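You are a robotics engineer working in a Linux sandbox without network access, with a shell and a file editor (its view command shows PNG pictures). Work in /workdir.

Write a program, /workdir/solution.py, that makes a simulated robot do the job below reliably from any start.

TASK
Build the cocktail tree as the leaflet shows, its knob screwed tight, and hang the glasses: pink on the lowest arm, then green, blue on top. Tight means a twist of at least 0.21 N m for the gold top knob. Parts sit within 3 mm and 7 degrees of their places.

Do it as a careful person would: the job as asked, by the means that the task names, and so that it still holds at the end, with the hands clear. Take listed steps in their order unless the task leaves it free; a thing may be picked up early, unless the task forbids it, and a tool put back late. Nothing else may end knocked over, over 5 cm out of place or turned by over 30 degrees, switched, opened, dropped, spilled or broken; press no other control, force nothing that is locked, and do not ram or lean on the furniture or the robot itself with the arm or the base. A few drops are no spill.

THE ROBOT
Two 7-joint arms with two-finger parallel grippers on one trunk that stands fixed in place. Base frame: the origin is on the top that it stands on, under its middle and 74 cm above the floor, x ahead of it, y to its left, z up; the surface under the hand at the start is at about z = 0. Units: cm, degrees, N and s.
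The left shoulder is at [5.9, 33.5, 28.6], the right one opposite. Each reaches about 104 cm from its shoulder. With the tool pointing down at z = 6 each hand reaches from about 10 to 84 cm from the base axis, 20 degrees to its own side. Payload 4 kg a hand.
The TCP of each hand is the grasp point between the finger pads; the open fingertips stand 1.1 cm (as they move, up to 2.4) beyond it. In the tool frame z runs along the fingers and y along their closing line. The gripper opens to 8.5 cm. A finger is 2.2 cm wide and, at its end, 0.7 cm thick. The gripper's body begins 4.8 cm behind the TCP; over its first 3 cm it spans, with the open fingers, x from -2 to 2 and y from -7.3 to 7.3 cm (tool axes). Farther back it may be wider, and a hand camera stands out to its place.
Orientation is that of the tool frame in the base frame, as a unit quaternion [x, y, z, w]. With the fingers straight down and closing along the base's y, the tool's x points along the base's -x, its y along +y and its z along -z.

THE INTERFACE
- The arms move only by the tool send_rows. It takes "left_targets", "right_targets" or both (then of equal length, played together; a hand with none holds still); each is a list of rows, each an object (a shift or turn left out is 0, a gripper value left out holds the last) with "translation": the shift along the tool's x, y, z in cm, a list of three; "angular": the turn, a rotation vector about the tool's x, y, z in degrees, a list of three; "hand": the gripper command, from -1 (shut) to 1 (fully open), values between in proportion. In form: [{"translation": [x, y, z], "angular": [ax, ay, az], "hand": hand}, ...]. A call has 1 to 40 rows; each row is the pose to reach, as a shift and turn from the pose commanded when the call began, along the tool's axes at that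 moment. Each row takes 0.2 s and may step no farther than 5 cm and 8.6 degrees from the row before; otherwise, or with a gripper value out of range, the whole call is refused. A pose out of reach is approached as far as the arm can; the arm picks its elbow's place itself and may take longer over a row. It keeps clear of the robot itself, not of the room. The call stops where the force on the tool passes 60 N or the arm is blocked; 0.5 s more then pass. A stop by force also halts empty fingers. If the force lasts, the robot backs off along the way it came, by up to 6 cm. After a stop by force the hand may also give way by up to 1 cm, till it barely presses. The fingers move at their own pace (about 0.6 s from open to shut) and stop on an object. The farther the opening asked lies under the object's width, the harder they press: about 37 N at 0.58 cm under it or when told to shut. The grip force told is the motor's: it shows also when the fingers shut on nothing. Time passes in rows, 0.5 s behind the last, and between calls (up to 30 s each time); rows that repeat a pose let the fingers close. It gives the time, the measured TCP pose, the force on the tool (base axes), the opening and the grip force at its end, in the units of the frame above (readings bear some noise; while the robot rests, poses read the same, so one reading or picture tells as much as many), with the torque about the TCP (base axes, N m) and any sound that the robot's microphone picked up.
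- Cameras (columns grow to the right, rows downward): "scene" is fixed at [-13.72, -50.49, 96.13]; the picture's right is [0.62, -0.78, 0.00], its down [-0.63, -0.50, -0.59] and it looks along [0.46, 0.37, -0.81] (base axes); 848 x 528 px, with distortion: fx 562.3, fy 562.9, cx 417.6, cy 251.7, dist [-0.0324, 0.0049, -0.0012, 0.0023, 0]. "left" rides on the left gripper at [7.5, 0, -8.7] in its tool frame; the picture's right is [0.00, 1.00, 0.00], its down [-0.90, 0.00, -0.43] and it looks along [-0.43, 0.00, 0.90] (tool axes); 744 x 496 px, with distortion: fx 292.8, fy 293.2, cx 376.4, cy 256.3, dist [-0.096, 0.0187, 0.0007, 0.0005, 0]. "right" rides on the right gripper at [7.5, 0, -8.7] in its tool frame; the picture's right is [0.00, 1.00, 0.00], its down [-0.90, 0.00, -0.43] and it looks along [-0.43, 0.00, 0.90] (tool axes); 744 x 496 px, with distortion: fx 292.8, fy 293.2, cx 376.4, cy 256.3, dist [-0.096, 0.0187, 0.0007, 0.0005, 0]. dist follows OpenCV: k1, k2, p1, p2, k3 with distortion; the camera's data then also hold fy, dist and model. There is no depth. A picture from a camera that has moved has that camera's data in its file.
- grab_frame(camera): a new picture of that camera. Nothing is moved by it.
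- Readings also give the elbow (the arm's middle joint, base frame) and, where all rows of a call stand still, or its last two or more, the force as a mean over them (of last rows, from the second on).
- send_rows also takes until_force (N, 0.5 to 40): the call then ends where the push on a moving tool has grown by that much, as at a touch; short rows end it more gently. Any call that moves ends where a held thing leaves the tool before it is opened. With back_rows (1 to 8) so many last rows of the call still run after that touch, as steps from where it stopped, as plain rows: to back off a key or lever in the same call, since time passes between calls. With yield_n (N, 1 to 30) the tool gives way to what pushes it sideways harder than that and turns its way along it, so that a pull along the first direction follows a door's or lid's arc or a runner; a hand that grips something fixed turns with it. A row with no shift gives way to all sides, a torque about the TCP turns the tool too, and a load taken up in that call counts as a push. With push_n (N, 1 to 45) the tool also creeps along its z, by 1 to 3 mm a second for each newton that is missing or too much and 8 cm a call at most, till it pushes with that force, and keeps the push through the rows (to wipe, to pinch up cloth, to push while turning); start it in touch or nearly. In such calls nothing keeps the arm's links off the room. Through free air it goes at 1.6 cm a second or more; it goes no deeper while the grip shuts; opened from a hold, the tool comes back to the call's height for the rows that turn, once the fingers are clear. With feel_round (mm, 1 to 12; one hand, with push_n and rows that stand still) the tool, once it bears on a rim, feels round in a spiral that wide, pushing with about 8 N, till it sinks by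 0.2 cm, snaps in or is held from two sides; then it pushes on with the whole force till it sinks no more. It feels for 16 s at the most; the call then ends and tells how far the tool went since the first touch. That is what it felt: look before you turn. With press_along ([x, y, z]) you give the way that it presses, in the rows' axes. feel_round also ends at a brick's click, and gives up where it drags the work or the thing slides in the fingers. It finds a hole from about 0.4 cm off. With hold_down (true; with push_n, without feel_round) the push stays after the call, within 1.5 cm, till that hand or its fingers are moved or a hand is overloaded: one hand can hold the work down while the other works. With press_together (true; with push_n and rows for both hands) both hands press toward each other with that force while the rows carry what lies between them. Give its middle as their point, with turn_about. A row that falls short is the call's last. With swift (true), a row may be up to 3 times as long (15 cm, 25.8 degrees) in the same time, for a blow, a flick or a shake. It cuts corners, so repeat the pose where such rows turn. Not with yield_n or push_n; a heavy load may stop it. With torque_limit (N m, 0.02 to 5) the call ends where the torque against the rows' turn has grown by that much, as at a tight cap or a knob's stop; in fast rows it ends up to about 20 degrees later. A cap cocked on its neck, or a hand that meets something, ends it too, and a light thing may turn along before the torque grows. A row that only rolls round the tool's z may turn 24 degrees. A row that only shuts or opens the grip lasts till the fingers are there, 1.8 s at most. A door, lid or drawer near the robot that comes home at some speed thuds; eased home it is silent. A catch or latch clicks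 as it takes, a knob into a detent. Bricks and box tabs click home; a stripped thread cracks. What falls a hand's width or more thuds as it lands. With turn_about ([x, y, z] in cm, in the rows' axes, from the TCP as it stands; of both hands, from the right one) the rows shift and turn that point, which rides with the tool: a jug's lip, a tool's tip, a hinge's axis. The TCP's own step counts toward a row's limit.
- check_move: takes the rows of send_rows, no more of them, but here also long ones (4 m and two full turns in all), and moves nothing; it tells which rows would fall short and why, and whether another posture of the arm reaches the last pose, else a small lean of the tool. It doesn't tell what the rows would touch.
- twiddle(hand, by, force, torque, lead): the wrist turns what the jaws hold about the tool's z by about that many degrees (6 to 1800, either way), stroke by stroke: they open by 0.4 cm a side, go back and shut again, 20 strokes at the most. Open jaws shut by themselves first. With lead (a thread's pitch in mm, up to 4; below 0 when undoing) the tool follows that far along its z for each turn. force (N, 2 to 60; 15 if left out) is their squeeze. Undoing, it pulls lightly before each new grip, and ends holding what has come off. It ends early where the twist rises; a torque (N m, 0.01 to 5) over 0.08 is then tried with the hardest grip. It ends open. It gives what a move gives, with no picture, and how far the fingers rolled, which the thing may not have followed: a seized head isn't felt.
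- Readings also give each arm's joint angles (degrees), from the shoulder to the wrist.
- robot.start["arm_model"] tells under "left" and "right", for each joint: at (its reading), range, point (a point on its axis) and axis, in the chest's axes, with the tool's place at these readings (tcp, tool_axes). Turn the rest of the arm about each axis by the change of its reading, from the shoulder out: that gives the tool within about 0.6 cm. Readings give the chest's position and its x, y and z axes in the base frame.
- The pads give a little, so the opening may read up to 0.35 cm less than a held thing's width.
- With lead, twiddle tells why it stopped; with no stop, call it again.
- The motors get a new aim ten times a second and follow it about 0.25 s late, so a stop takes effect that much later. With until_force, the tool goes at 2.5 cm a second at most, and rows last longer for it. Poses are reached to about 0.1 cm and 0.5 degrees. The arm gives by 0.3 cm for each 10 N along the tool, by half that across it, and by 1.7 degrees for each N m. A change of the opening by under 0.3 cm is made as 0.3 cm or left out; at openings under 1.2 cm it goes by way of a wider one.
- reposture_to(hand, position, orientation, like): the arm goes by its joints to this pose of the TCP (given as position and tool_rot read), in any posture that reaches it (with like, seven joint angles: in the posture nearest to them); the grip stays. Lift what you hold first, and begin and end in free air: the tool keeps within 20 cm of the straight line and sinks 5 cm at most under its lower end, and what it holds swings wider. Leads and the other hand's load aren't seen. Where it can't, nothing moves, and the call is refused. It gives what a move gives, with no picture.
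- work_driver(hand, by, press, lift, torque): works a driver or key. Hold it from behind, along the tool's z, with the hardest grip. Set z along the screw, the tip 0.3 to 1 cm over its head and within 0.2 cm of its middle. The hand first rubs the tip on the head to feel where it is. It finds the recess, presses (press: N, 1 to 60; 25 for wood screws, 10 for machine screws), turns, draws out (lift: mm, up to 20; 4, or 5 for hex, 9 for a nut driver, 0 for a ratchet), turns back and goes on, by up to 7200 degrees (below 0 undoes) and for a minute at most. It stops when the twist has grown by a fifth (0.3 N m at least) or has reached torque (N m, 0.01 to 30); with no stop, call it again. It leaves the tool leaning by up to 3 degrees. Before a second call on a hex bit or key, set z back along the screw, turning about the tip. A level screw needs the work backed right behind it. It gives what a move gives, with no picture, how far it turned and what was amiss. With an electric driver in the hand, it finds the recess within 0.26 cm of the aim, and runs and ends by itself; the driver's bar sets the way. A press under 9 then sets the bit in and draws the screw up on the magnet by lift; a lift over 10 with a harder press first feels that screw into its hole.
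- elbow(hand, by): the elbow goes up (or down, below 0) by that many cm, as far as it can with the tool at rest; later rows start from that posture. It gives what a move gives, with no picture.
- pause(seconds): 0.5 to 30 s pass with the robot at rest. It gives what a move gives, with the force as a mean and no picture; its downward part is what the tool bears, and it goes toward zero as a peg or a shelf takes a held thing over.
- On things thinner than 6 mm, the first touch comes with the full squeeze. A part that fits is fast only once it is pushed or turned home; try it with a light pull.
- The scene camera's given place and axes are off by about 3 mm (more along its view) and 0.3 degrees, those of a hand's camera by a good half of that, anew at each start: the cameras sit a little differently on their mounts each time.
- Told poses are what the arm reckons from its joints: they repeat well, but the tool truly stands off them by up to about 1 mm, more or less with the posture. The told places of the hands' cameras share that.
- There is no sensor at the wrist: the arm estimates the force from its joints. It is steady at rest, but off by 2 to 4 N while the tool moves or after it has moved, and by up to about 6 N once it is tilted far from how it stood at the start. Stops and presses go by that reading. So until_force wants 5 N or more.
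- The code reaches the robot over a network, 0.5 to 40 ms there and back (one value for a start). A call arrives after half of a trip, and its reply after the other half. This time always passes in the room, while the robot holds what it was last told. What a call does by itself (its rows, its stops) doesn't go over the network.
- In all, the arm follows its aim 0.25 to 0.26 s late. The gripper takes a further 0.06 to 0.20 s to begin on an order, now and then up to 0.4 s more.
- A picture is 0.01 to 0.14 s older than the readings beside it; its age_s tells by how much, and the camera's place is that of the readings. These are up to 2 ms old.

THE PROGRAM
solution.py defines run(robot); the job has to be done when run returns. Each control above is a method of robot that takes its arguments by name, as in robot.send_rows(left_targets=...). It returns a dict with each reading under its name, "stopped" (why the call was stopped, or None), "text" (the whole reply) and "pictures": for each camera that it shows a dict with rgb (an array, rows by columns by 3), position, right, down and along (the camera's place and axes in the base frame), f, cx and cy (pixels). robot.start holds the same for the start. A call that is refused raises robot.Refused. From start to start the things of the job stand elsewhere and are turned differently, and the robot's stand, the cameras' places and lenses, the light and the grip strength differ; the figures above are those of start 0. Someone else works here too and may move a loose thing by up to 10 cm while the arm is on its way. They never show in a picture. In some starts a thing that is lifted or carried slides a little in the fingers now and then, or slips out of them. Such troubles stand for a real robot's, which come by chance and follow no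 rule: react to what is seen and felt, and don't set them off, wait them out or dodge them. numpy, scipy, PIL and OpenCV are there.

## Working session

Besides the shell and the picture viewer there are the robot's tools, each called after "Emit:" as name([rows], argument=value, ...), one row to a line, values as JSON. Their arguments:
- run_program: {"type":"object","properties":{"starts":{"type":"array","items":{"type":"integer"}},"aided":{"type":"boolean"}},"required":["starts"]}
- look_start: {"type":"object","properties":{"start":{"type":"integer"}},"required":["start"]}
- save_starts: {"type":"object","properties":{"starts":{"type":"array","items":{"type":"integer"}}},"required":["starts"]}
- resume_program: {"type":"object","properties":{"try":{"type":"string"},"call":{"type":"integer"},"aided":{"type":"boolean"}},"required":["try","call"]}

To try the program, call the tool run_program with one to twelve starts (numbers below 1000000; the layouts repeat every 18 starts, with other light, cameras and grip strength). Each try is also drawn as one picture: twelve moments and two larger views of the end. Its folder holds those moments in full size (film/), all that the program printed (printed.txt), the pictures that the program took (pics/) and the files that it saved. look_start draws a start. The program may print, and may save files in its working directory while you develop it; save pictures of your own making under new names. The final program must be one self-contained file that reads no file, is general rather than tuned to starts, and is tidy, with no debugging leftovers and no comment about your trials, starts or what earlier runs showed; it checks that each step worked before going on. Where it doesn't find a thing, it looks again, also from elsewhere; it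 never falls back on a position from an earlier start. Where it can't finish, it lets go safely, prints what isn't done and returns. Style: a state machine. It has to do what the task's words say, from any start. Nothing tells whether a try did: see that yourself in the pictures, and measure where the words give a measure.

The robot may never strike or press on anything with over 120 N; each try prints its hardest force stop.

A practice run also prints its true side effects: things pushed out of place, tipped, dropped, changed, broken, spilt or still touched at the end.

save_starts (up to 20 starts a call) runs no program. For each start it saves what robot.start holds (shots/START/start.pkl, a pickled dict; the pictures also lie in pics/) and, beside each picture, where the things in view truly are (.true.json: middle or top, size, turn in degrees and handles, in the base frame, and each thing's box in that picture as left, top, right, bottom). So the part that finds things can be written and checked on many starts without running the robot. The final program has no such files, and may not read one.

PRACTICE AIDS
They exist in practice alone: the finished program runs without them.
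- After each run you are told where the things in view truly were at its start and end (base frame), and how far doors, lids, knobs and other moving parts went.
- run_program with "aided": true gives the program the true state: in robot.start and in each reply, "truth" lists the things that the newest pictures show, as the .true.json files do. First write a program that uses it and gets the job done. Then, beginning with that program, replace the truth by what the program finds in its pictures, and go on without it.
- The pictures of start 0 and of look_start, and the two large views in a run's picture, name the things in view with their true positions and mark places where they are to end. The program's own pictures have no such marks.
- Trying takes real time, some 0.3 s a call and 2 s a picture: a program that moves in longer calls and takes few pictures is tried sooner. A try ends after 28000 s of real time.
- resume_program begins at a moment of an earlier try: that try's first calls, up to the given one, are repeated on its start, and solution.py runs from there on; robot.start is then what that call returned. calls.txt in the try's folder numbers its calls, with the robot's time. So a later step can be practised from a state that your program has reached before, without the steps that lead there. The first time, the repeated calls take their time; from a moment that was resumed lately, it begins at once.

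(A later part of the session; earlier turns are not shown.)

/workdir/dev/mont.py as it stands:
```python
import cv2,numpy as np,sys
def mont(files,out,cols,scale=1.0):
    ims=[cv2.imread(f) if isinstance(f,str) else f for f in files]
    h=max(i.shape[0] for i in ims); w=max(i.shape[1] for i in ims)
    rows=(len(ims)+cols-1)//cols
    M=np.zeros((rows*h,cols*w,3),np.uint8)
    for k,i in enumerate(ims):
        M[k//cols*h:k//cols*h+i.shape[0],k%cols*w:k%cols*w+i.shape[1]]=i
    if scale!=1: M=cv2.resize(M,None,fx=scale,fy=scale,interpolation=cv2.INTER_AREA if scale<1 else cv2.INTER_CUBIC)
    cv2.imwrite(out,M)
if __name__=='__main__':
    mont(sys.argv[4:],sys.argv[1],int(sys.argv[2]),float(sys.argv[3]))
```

View /workdir/pics/m1.png

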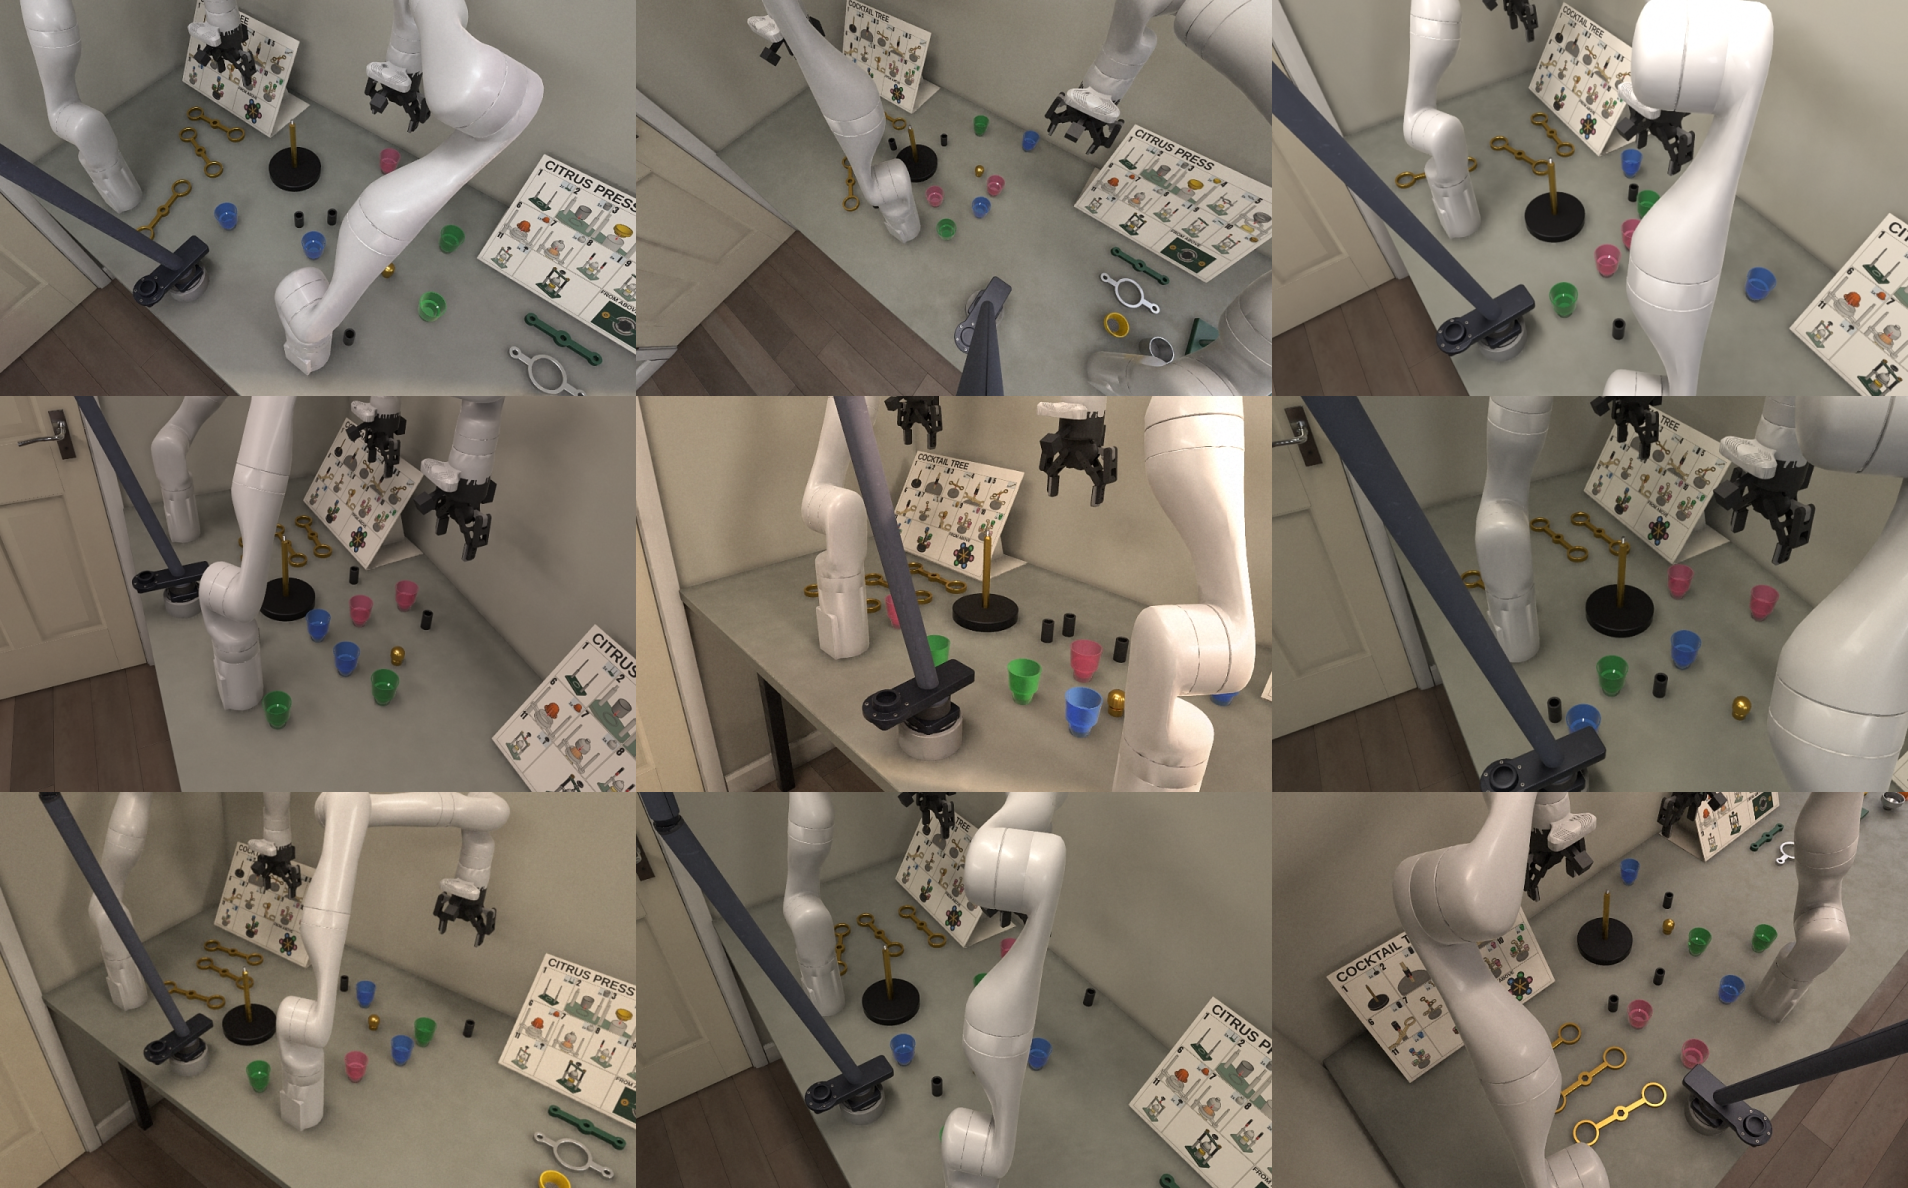

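View /workdir/pics/m2.png

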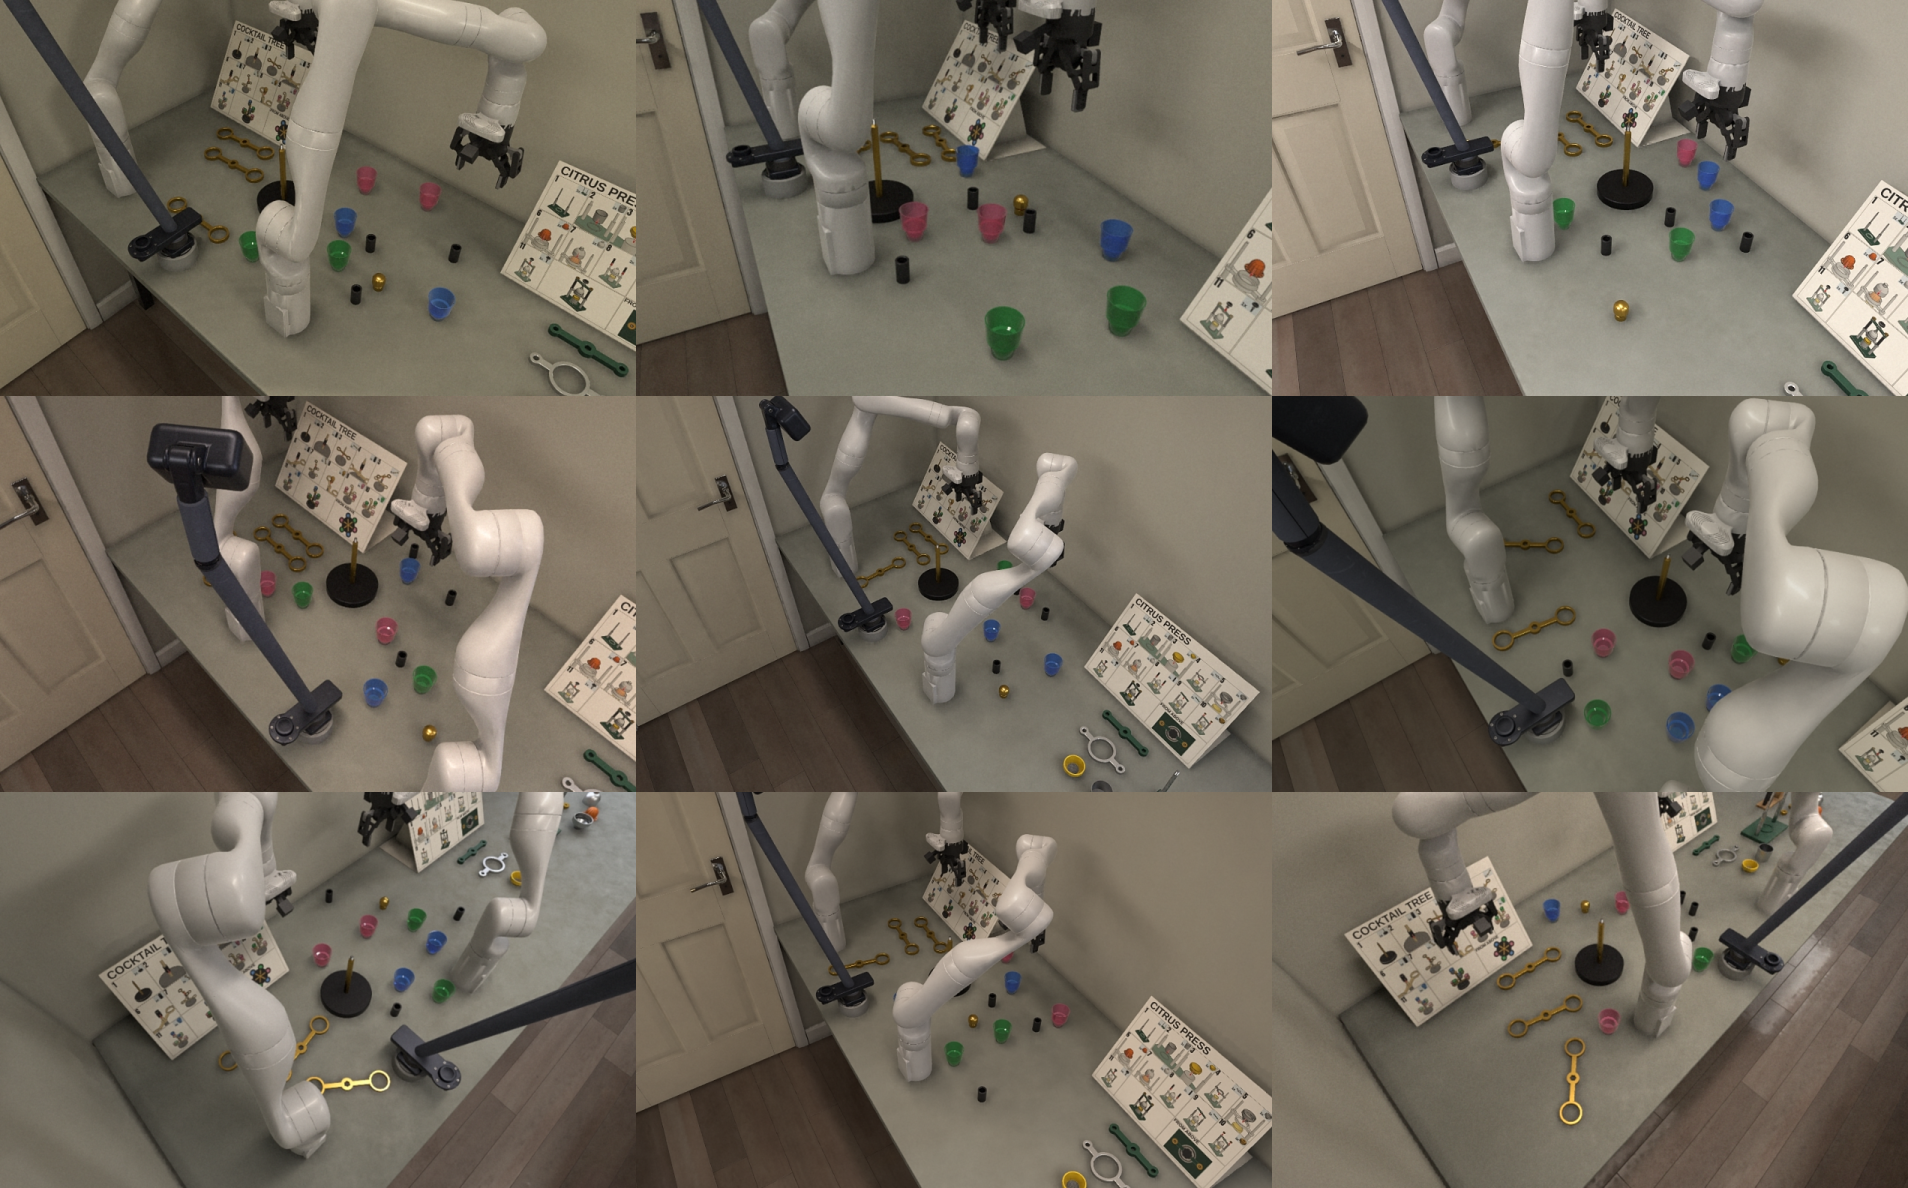

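```bash
cd /workdir; cat > dev/base0.py <<'E'
import numpy as np, cv2, pickle
from scipy.spatial.transform import Rotation as Rot
CAM_P=np.array([7.5,0,-8.7])
CAM_R=np.array([[0,1,0],[-0.9023,0,-0.431],[-0.431,0,0.9023]]).T
def down(yaw):
    return Rot.from_euler('z',yaw,degrees=True).as_matrix()@np.diag([-1.,1,-1])
class Bot:
    def __init__(s,robot):
        s.r=robot; s.last=robot.start; s.n=0
    def pose(s,h):
        return np.array(s.last[h+'_position']),Rot.from_quat(s.last[h+'_tool_rot']).as_matrix()
    def go(s,h,p,R=None,hand=None,step=3.5,astep=8,**kw):
        p=np.array(p,float)
        for _ in range(4):
            p0,R0=s.pose(h)
            if R is None: R=R0
            d=R0.T@(p-p0); w=Rot.from_matrix(R0.T@R).as_rotvec(degrees=True)
            n=int(max(1,np.ceil(np.linalg.norm(d)/step),np.ceil(np.linalg.norm(w)/astep)))
            rows=[dict(translation=list(map(float,d*k/n)),angular=list(map(float,w*k/n))) for k in range(1,min(n,40)+1)]
            if hand is not None:
                for r in rows: r['hand']=hand
            s.last=s.r.send_rows(**{h+'_targets':rows},**kw)
            if n<=40 or s.last['stopped']: break
        p1,R1=s.pose(h)
        print('go',h,np.round(p,2),'err',np.round(p1-p,2),np.round(Rot.from_matrix(R1.T@R).magnitude()*57.3,2),s.last['stopped'],s.last[h+'_joint angles'],s.last[h+'_force'],'t',s.last['time_s'])
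        return s.last
    def cam_pose(s,eye,target,up):
        a=np.array(target,float)-eye; a/=np.linalg.norm(a)
        r=np.cross(a,up); r/=np.linalg.norm(r); d=np.cross(a,r)
        R=np.array([r,d,a]).T@CAM_R.T
        R=Rot.from_matrix(R).as_matrix()
        return np.array(eye)-R@CAM_P,R
    def snap(s,c,name=None):
        r=s.r.grab_frame(camera=c); s.n+=1
        pic=r['pictures'][c]
        pickle.dump(r,open(f'{name or s.n}_{c}.pkl','wb'))
        return pic
E
cat dev/base0.py > solution.py; cat >> solution.py <<'E'
def run(robot):
    b=Bot(robot)
    h='left'
    r=b.go(h,[36,25,32]); print(r['text']); print(r.keys(), r['pictures'].keys())
    b.go(h,[34,36.9,32],down(0))
    for i,(eye,tg) in enumerate([((34,36.9,25),(55,36.9,11)),((39,26,25),(57,26,14)),((39,37,25),(57,37,14)),((39,48,25),(57,48,14)),((37,48,17),(53,48,7)),((37,37,17),(53,37,7)),((37,26,17),(53,26,7))]):
        p,R=b.cam_pose(np.array(eye,float),tg,[-1,0,0])
        print(p,R[:,2])
        b.go(h,p,R); b.snap(h)
    r=robot.grab_frame(camera='scene'); print(r['text'])
    print(robot.check_move(left_targets=[dict(translation=[0,0,-30])]))
E
python3 - <<'E'
import sys; sys.path.insert(0,'/workdir/dev')
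from base0 import *
for eye,tg in [((34,36.9,25),(55,36.9,11)),((39,26,25),(57,26,14)),((37,48,17),(53,48,7))]:
    p,R=Bot.cam_pose(None,np.array(eye,float),tg,[-1,0,0]); print(p,R[:,2],R[:,0])
E
```

```text
[44.89555181 36.9        21.36311248] [ 0.51170717  0.         -0.85915992] [-0.85915992  0.         -0.51170717]
[50.03052278 26.         21.79569551] [ 0.54519679  0.         -0.83830809] [-0.83830809  0.         -0.54519679]
[47.9977633 48.        13.6850034] [ 0.53674448  0.         -0.84374485] [-0.84374485  0.         -0.53674448]
```

Emit:
run_program(starts=[0], aided=true)

```text
start 0: the program ran to its end; ended at 16 s after 18 calls; force stops 0; side effects: none; picture: runs/002_start0/film.png
truly, at the start (base frame, cm): tree base middle [42.7, 1.9, 10.3], turned -1.0 degrees; short black spacer middle [35.6, -16.8, 2.3], turned -168.0 degrees; gold tree arm middle [9.5, 20.8, 0.6], turned 14.0 degrees; pink tasting glass middle [59.3, -19.0, 3.3], turned -126.0 degrees; pink tasting glass middle [34.6, -26.3, 3.3], turned 53.0 degrees; short black spacer middle [13.0, -38.5, 2.3], turned 26.0 degrees; gold tree arm middle [30.4, 28.7, 0.6], turned -106.0 degrees; green tasting glass middle [29.0, -49.3, 3.3], turned -100.0 degrees; green tasting glass middle [47.4, -44.5, 3.3], turned -173.0 degrees; short black spacer middle [29.6, -10.6, 2.3], turned -100.0 degrees; gold tree arm middle [41.3, 33.6, 0.6], turned -85.0 degrees; blue tasting glass middle [25.0, -19.1, 3.3], turned -158.0 degrees; blue tasting glass middle [17.8, 3.6, 3.3], turned -120.0 degrees; gold top knob middle [32.0, -36.4, 2.2], turned 70.0 degrees; leaflet middle [57.8, 36.9, 13.3], turned -91.0 degrees
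truly, at the end (base frame, cm): tree base middle [42.7, 1.9, 10.3], turned -1.0 degrees; short black spacer middle [35.6, -16.8, 2.3], turned -168.0 degrees; gold tree arm middle [9.5, 20.8, 0.6], turned 14.0 degrees; pink tasting glass middle [59.3, -19.0, 3.3], turned -126.0 degrees; pink tasting glass middle [34.6, -26.3, 3.3], turned 53.0 degrees; short black spacer middle [13.0, -38.5, 2.3], turned 26.0 degrees; gold tree arm middle [30.4, 28.7, 0.6], turned -106.0 degrees; green tasting glass middle [29.0, -49.3, 3.3], turned -100.0 degrees; green tasting glass middle [47.4, -44.5, 3.3], turned -173.0 degrees; short black spacer middle [29.6, -10.6, 2.3], turned -100.0 degrees; gold tree arm middle [41.3, 33.6, 0.6], turned -85.0 degrees; blue tasting glass middle [25.0, -19.1, 3.3], turned -158.0 degrees; blue tasting glass middle [17.8, 3.6, 3.3], turned -120.0 degrees; gold top knob middle [32.0, -36.4, 2.2], turned 70.0 degrees; leaflet middle [57.8, 36.9, 13.3], turned -91.0 degrees
74485]
go left [48.   37.   13.69] err [-0.03  0.09 -0.1 ] 0.47 None [-59.0, 40.6, -72.7, 136.6, 105.4, 38.0, 87.5] [-1.5, 1.5, -1.1] t 14.3
[47.9977633 26.        13.6850034] [ 0.53674448  0.         -0.84374485]
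go left [48.   26.   13.69] err [-0.1   0.02  0.07] 0.33 None [-34.4, 40.7, -72.2, 136.1, 102.4, 50.3, 69.1] [0.1, -0.1, -1.4] t 15.6
taken
{'stopped': None, 'text': 'every row is in reach', 'every row is in reach': '', 'truth': [{'name': 'tree base', 'centre': [42.7, 1.9, 10.3], 'size': [15.0, 15.0, 20.7], 'yaw': -1.0, 'tilt': 0, 'foot_top_z': [0.0, 20.7]}, {'name': 'short black spacer', 'centre': [35.6, -16.8, 2.3], 'size': [2.5, 2.5, 4.5], 'yaw': -168.0, 'tilt': 0, 'foot_top_z': [0.0, 4.5]}, {'name': 'gold tree arm', 'centre': [9.5, 20.8, 0.6], 'size': [22.4, 5.3, 1.2], 'yaw': 14.0, 'tilt': 0, 'foot_top_z': [0.0, 1.2]}, {'name': 'pink tasting glass', 'centre': [59.3, -19.0, 3.3], 'size': [5.8, 5.8, 6.6], 'yaw': -126.0, 'tilt': 0, 'foot_top_z': [0.0, 6.6]}, {'name': 'pink tasting glass', 'centre': [34.6, -26.3, 3.3], 'size': [5.8, 5.8, 6.6], 'yaw': 53.0, 'tilt': 0, 'foot_top_z': [0.0, 6.6]}, {'name': 'short black spacer', 'centre': [13.0, -38.5, 2.3], 'size': [2.5, 2.5, 4.5], 'yaw': 26.0, 'tilt': 0, 'foot_top_z': [0.0, 4.5]}, {'name': 'gold tree arm', 'centre': [30.4, 28.7, 0.6], 'size': [22.4, 5.3, 1.2], 'yaw': -106.0, 'tilt': 0, 'foot_top_z': [0.0, 1.2]}, {'name': 'green tasting glass', 'centre': [29.0, -49.3, 3.3], 'size': [5.8, 5.8, 6.6], 'yaw': -100.0, 'tilt': 0, 'foot_top_z': [0.0, 6.6]}, {'name': 'green tasting glass', 'centre': [47.4, -44.5, 3.3], 'size': [5.8, 5.8, 6.6], 'yaw': -173.0, 'tilt': 0, 'foot_top_z': [0.0, 6.6]}, {'name': 'short black spacer', 'centre': [29.6, -10.6, 2.3], 'size': [2.5, 2.5, 4.5], 'yaw': -100.0, 'tilt': 0, 'foot_top_z': [0.0, 4.5]}, {'name': 'gold tree arm', 'centre': [41.3, 33.6, 0.6], 'size': [22.4, 5.3, 1.2], 'yaw': -85.0, 'tilt': 0, 'foot_top_z': [0.0, 1.2]}, {'name': 'blue tasting glass', 'centre': [25.0, -19.1, 3.3], 'size': [5.8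, 5.8, 6.6], 'yaw': -158.0, 'tilt': 0, 'foot_top_z': [0.0, 6.6]}, {'name': 'blue tasting glass', 'centre': [17.8, 3.6, 3.3], 'size': [5.8, 5.8, 6.6], 'yaw': -120.0, 'tilt': 0, 'foot_top_z': [0.0, 6.6]}, {'name': 'gold top knob', 'centre': [32.0, -36.4, 2.2], 'size': [3.2, 3.2, 4.3], 'yaw': 70.0, 'tilt': 0, 'foot_top_z': [0.0, 4.3]}, {'name': 'leaflet', 'centre': [57.8, 36.9, 13.3], 'size': [42.0, 19.3, 26.5], 'yaw': -91.0, 'tilt': 0, 'foot_top_z': [0.0, 26.5]}], 'pictures': {}}
```

```bash
cd /workdir; ls -R runs/002_start0 | head -70; head -c 3500 runs/002_start0/printed.txt; cat runs/002_start0/calls.txt | head -30
```

```text
runs/002_start0:
1_left.pkl
2_left.pkl
3_left.pkl
4_left.pkl
5_left.pkl
6_left.pkl
7_left.pkl
calls.txt
film
film.png
pics
printed.txt
solution.py

runs/002_start0/film:
00_0s.png
01_0s.png
02_7s.png
03_7s.png
04_7s.png
05_12s.png
06_12s.png
07_16s.png
08_16s.png
09_16s.png
10_16s.png
11_16s.png

runs/002_start0/pics:
000_left.json
000_left.png
000_right.json
000_right.png
000_scene.json
000_scene.png
005_left.json
005_left.png
007_left.json
007_left.png
009_left.json
009_left.png
012_left.json
012_left.png
014_left.json
014_left.png
016_left.json
016_left.png
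018_left.json
018_left.png
019_scene.json
019_scene.png
go left [36. 25. 32.] err [-0.01 -0.03  0.  ] 0.26 None [-21.1, 2.0, -36.6, 102.6, 1.1, 75.6, 164.2] [-1.8, 0.1, -1.1] t 1.1
time_s: 1.1
left_position: [35.99, 24.97, 32.0]
left_tool_rot: [0.0, 1.0, -0.001, 0.002]
left_force: [-1.8, 0.1, -1.1]
left_wrist_torque: [0.05, -0.19, 0.04]
left_finger_gap: 8.52
left_finger_force: 0.0
left_joint angles: [-21.1, 2.0, -36.6, 102.6, 1.1, 75.6, 164.2]
left_elbow: [6.69, 34.01, 70.61]
right_position: [49.74, -21.97, 30.39]
right_tool_rot: [0.0, 1.0, 0.0, 0.0]
right_force: [-0.2, 0.1, -0.5]
right_wrist_torque: [-0.04, -0.05, -0.03]
right_finger_gap: 8.52
right_finger_force: 0.2
right_joint angles: [-22.7, 32.3, -62.9, 81.0, 28.6, 83.7, 140.6]
right_elbow: [26.02, -42.3, 64.5]
left joints allow a turn about the tool's z of: [10.0, -340.0]
chest position: [0.01, 0.01, 28.58]
chest axes: [[1.0, 0.0, 0.0], [0.0, 1.0, 0.0], [0.0, 0.0, 1.0]]
dict_keys(['stopped', 'text', 'time_s', 'left_position', 'left_tool_rot', 'left_force', 'left_wrist_torque', 'left_finger_gap', 'left_finger_force', 'left_joint angles', 'left_elbow', 'right_position', 'right_tool_rot', 'right_force', 'right_wrist_torque', 'right_finger_gap', 'right_finger_force', 'right_joint angles', 'right_elbow', "left joints allow a turn about the tool's z of", 'chest position', 'chest axes', 'truth', 'pictures']) dict_keys([])
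go left [34.  36.9 32. ] err [-0.01  0.04  0.02] 0.2 None [-78.5, 34.8, -110.6, 105.5, 32.2, 88.5, 143.0] [0.6, 0.1, 0.3] t 5.0
[44.89555181 36.9        21.36311248] [ 0.51170717  0.         -0.85915992]
go left [44.9  36.9  21.36] err [-0.03  0.05 -0.01] 0.54 None [-78.0, 32.3, -94.8, 132.1, 71.6, 38.9, 116.5] [-1.2, 0.3, -0.4] t 6.6
[50.03052278 26.         21.79569551] [ 0.54519679  0.         -0.83830809]
go left [50.03 26.   21.8 ] err [ 0.07 -0.05  0.04] 0.24 None [-44.3, 27.1, -77.6, 125.8, 76.7, 40.4, 96.0] [-0.3, 0.3, -0.8] t 8.1
[50.03052278 37.         21.79569551] [ 0.54519679  0.         -0.83830809]
go left [50.03 37.   21.8 ] err [-0.07  0.04  0.  ] 0.45 None [-70.1, 32.5, -85.3, 126.9, 75.4, 35.2, 116.1] [-1.3, 1.7, 0.1] t 9.4
[50.03052278 48.         21.79569551] [ 0.54519679  0.         -0.83830809]
go left [50.03 48.   21.8 ] err [-0.03 -1.74  0.06] 0.28 stopped in row 4 (left hand): the arm was blocked (upper arm on something outside); the commanded pose is now the measured one [-83.1, 38.7, -85.7, 122.3, 68.9, 35.1, 137.8] [0.1, -0.1, -0.5] t 11.7
[47.9977633 48.        13.6850034] [ 0.53674448  0.         -0.84374485]
go left [48.   48.   13.69] err [ 0.03 -0.1   0.04] 0.24 None [-77.4, 41.0, -67.9, 130.3, 95.9, 23.3, 117.0] [-0.6, 0.1, -2.1] t 12.9
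[47.9977633 37.        13.6850034] [ 0.53674448  0.         -0.84374485]
go left [48.   37.   13.69] err [-0.03  0.09 -0.1 ] 0.47 None [-59.0, 40.6, -72.7, 136.6, 105.4, 38.0, 87.5] [-1.5, 1.5, -1.1] t 14.3
[47.9977633 26.        13.6850034] [ 0.53674448  0.         -0.84374485]
go left [48.   26.   13.69] err [-0.1   0.02  0.07] 0.33 None [-34.4, 40.7, -72.2, 136.1, 102.4, 50.3, 69.1] [0.1, -0.1, -1.4] t 15.6
taken
{'stopped': None, 'text': 'every row is in reach', 'every row is in reach': '', 'truth': [{'name': 'tree base', 'centre': [42.7, 1.9, 10.3], 'size': [15.0, 15.0, 20.7], 'yaw': -1.0, 'tilt': 0, 'foot_top_z': [0.0, 20.7]}, {'name': 'short black spacer', 'centre': [35.6, -16.8, 2.3], 'size': [2.5, 2.5, 4.5], 'yaw': -168.0, 'tilt': 0, 'foot_top_z': [0.0, 4.5]}, {'name': 'gold tree arm', 'centre': [9.5, 20.8, 0.6], 'size': [22.4, 5.3, 1.2], 'yaw': 14.1 1.1 s send_rows
2 5.0 s send_rows
3 6.6 s send_rows
4 6.6 s grab_frame
5 8.1 s send_rows
6 8.1 s grab_frame
7 9.4 s send_rows
8 9.5 s grab_frame
9 11.7 s send_rows
10 11.8 s grab_frame
11 12.9 s send_rows
12 12.9 s grab_frame
13 14.3 s send_rows
14 14.3 s grab_frame
15 15.6 s send_rows
16 15.6 s grab_frame
17 15.7 s grab_frame
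18 15.7 s check_move
```

```bash
cd /workdir; python3 - <<'E'
import cv2,sys
sys.path.insert(0,'dev')
from mont import mont
d='runs/002_start0/pics/'
R=lambda n: cv2.rotate(cv2.imread(d+n+'_left.png'),cv2.ROTATE_180)
mont([R('005'),R('007'),R('009'),R('012')],'pics/l1.png',2,1.3)
mont([R('014'),R('016'),R('018'),cv2.imread(d+'019_scene.png')[:496,:744]],'pics/l2.png',2,1.3)
E
```

```text
(no output)
```

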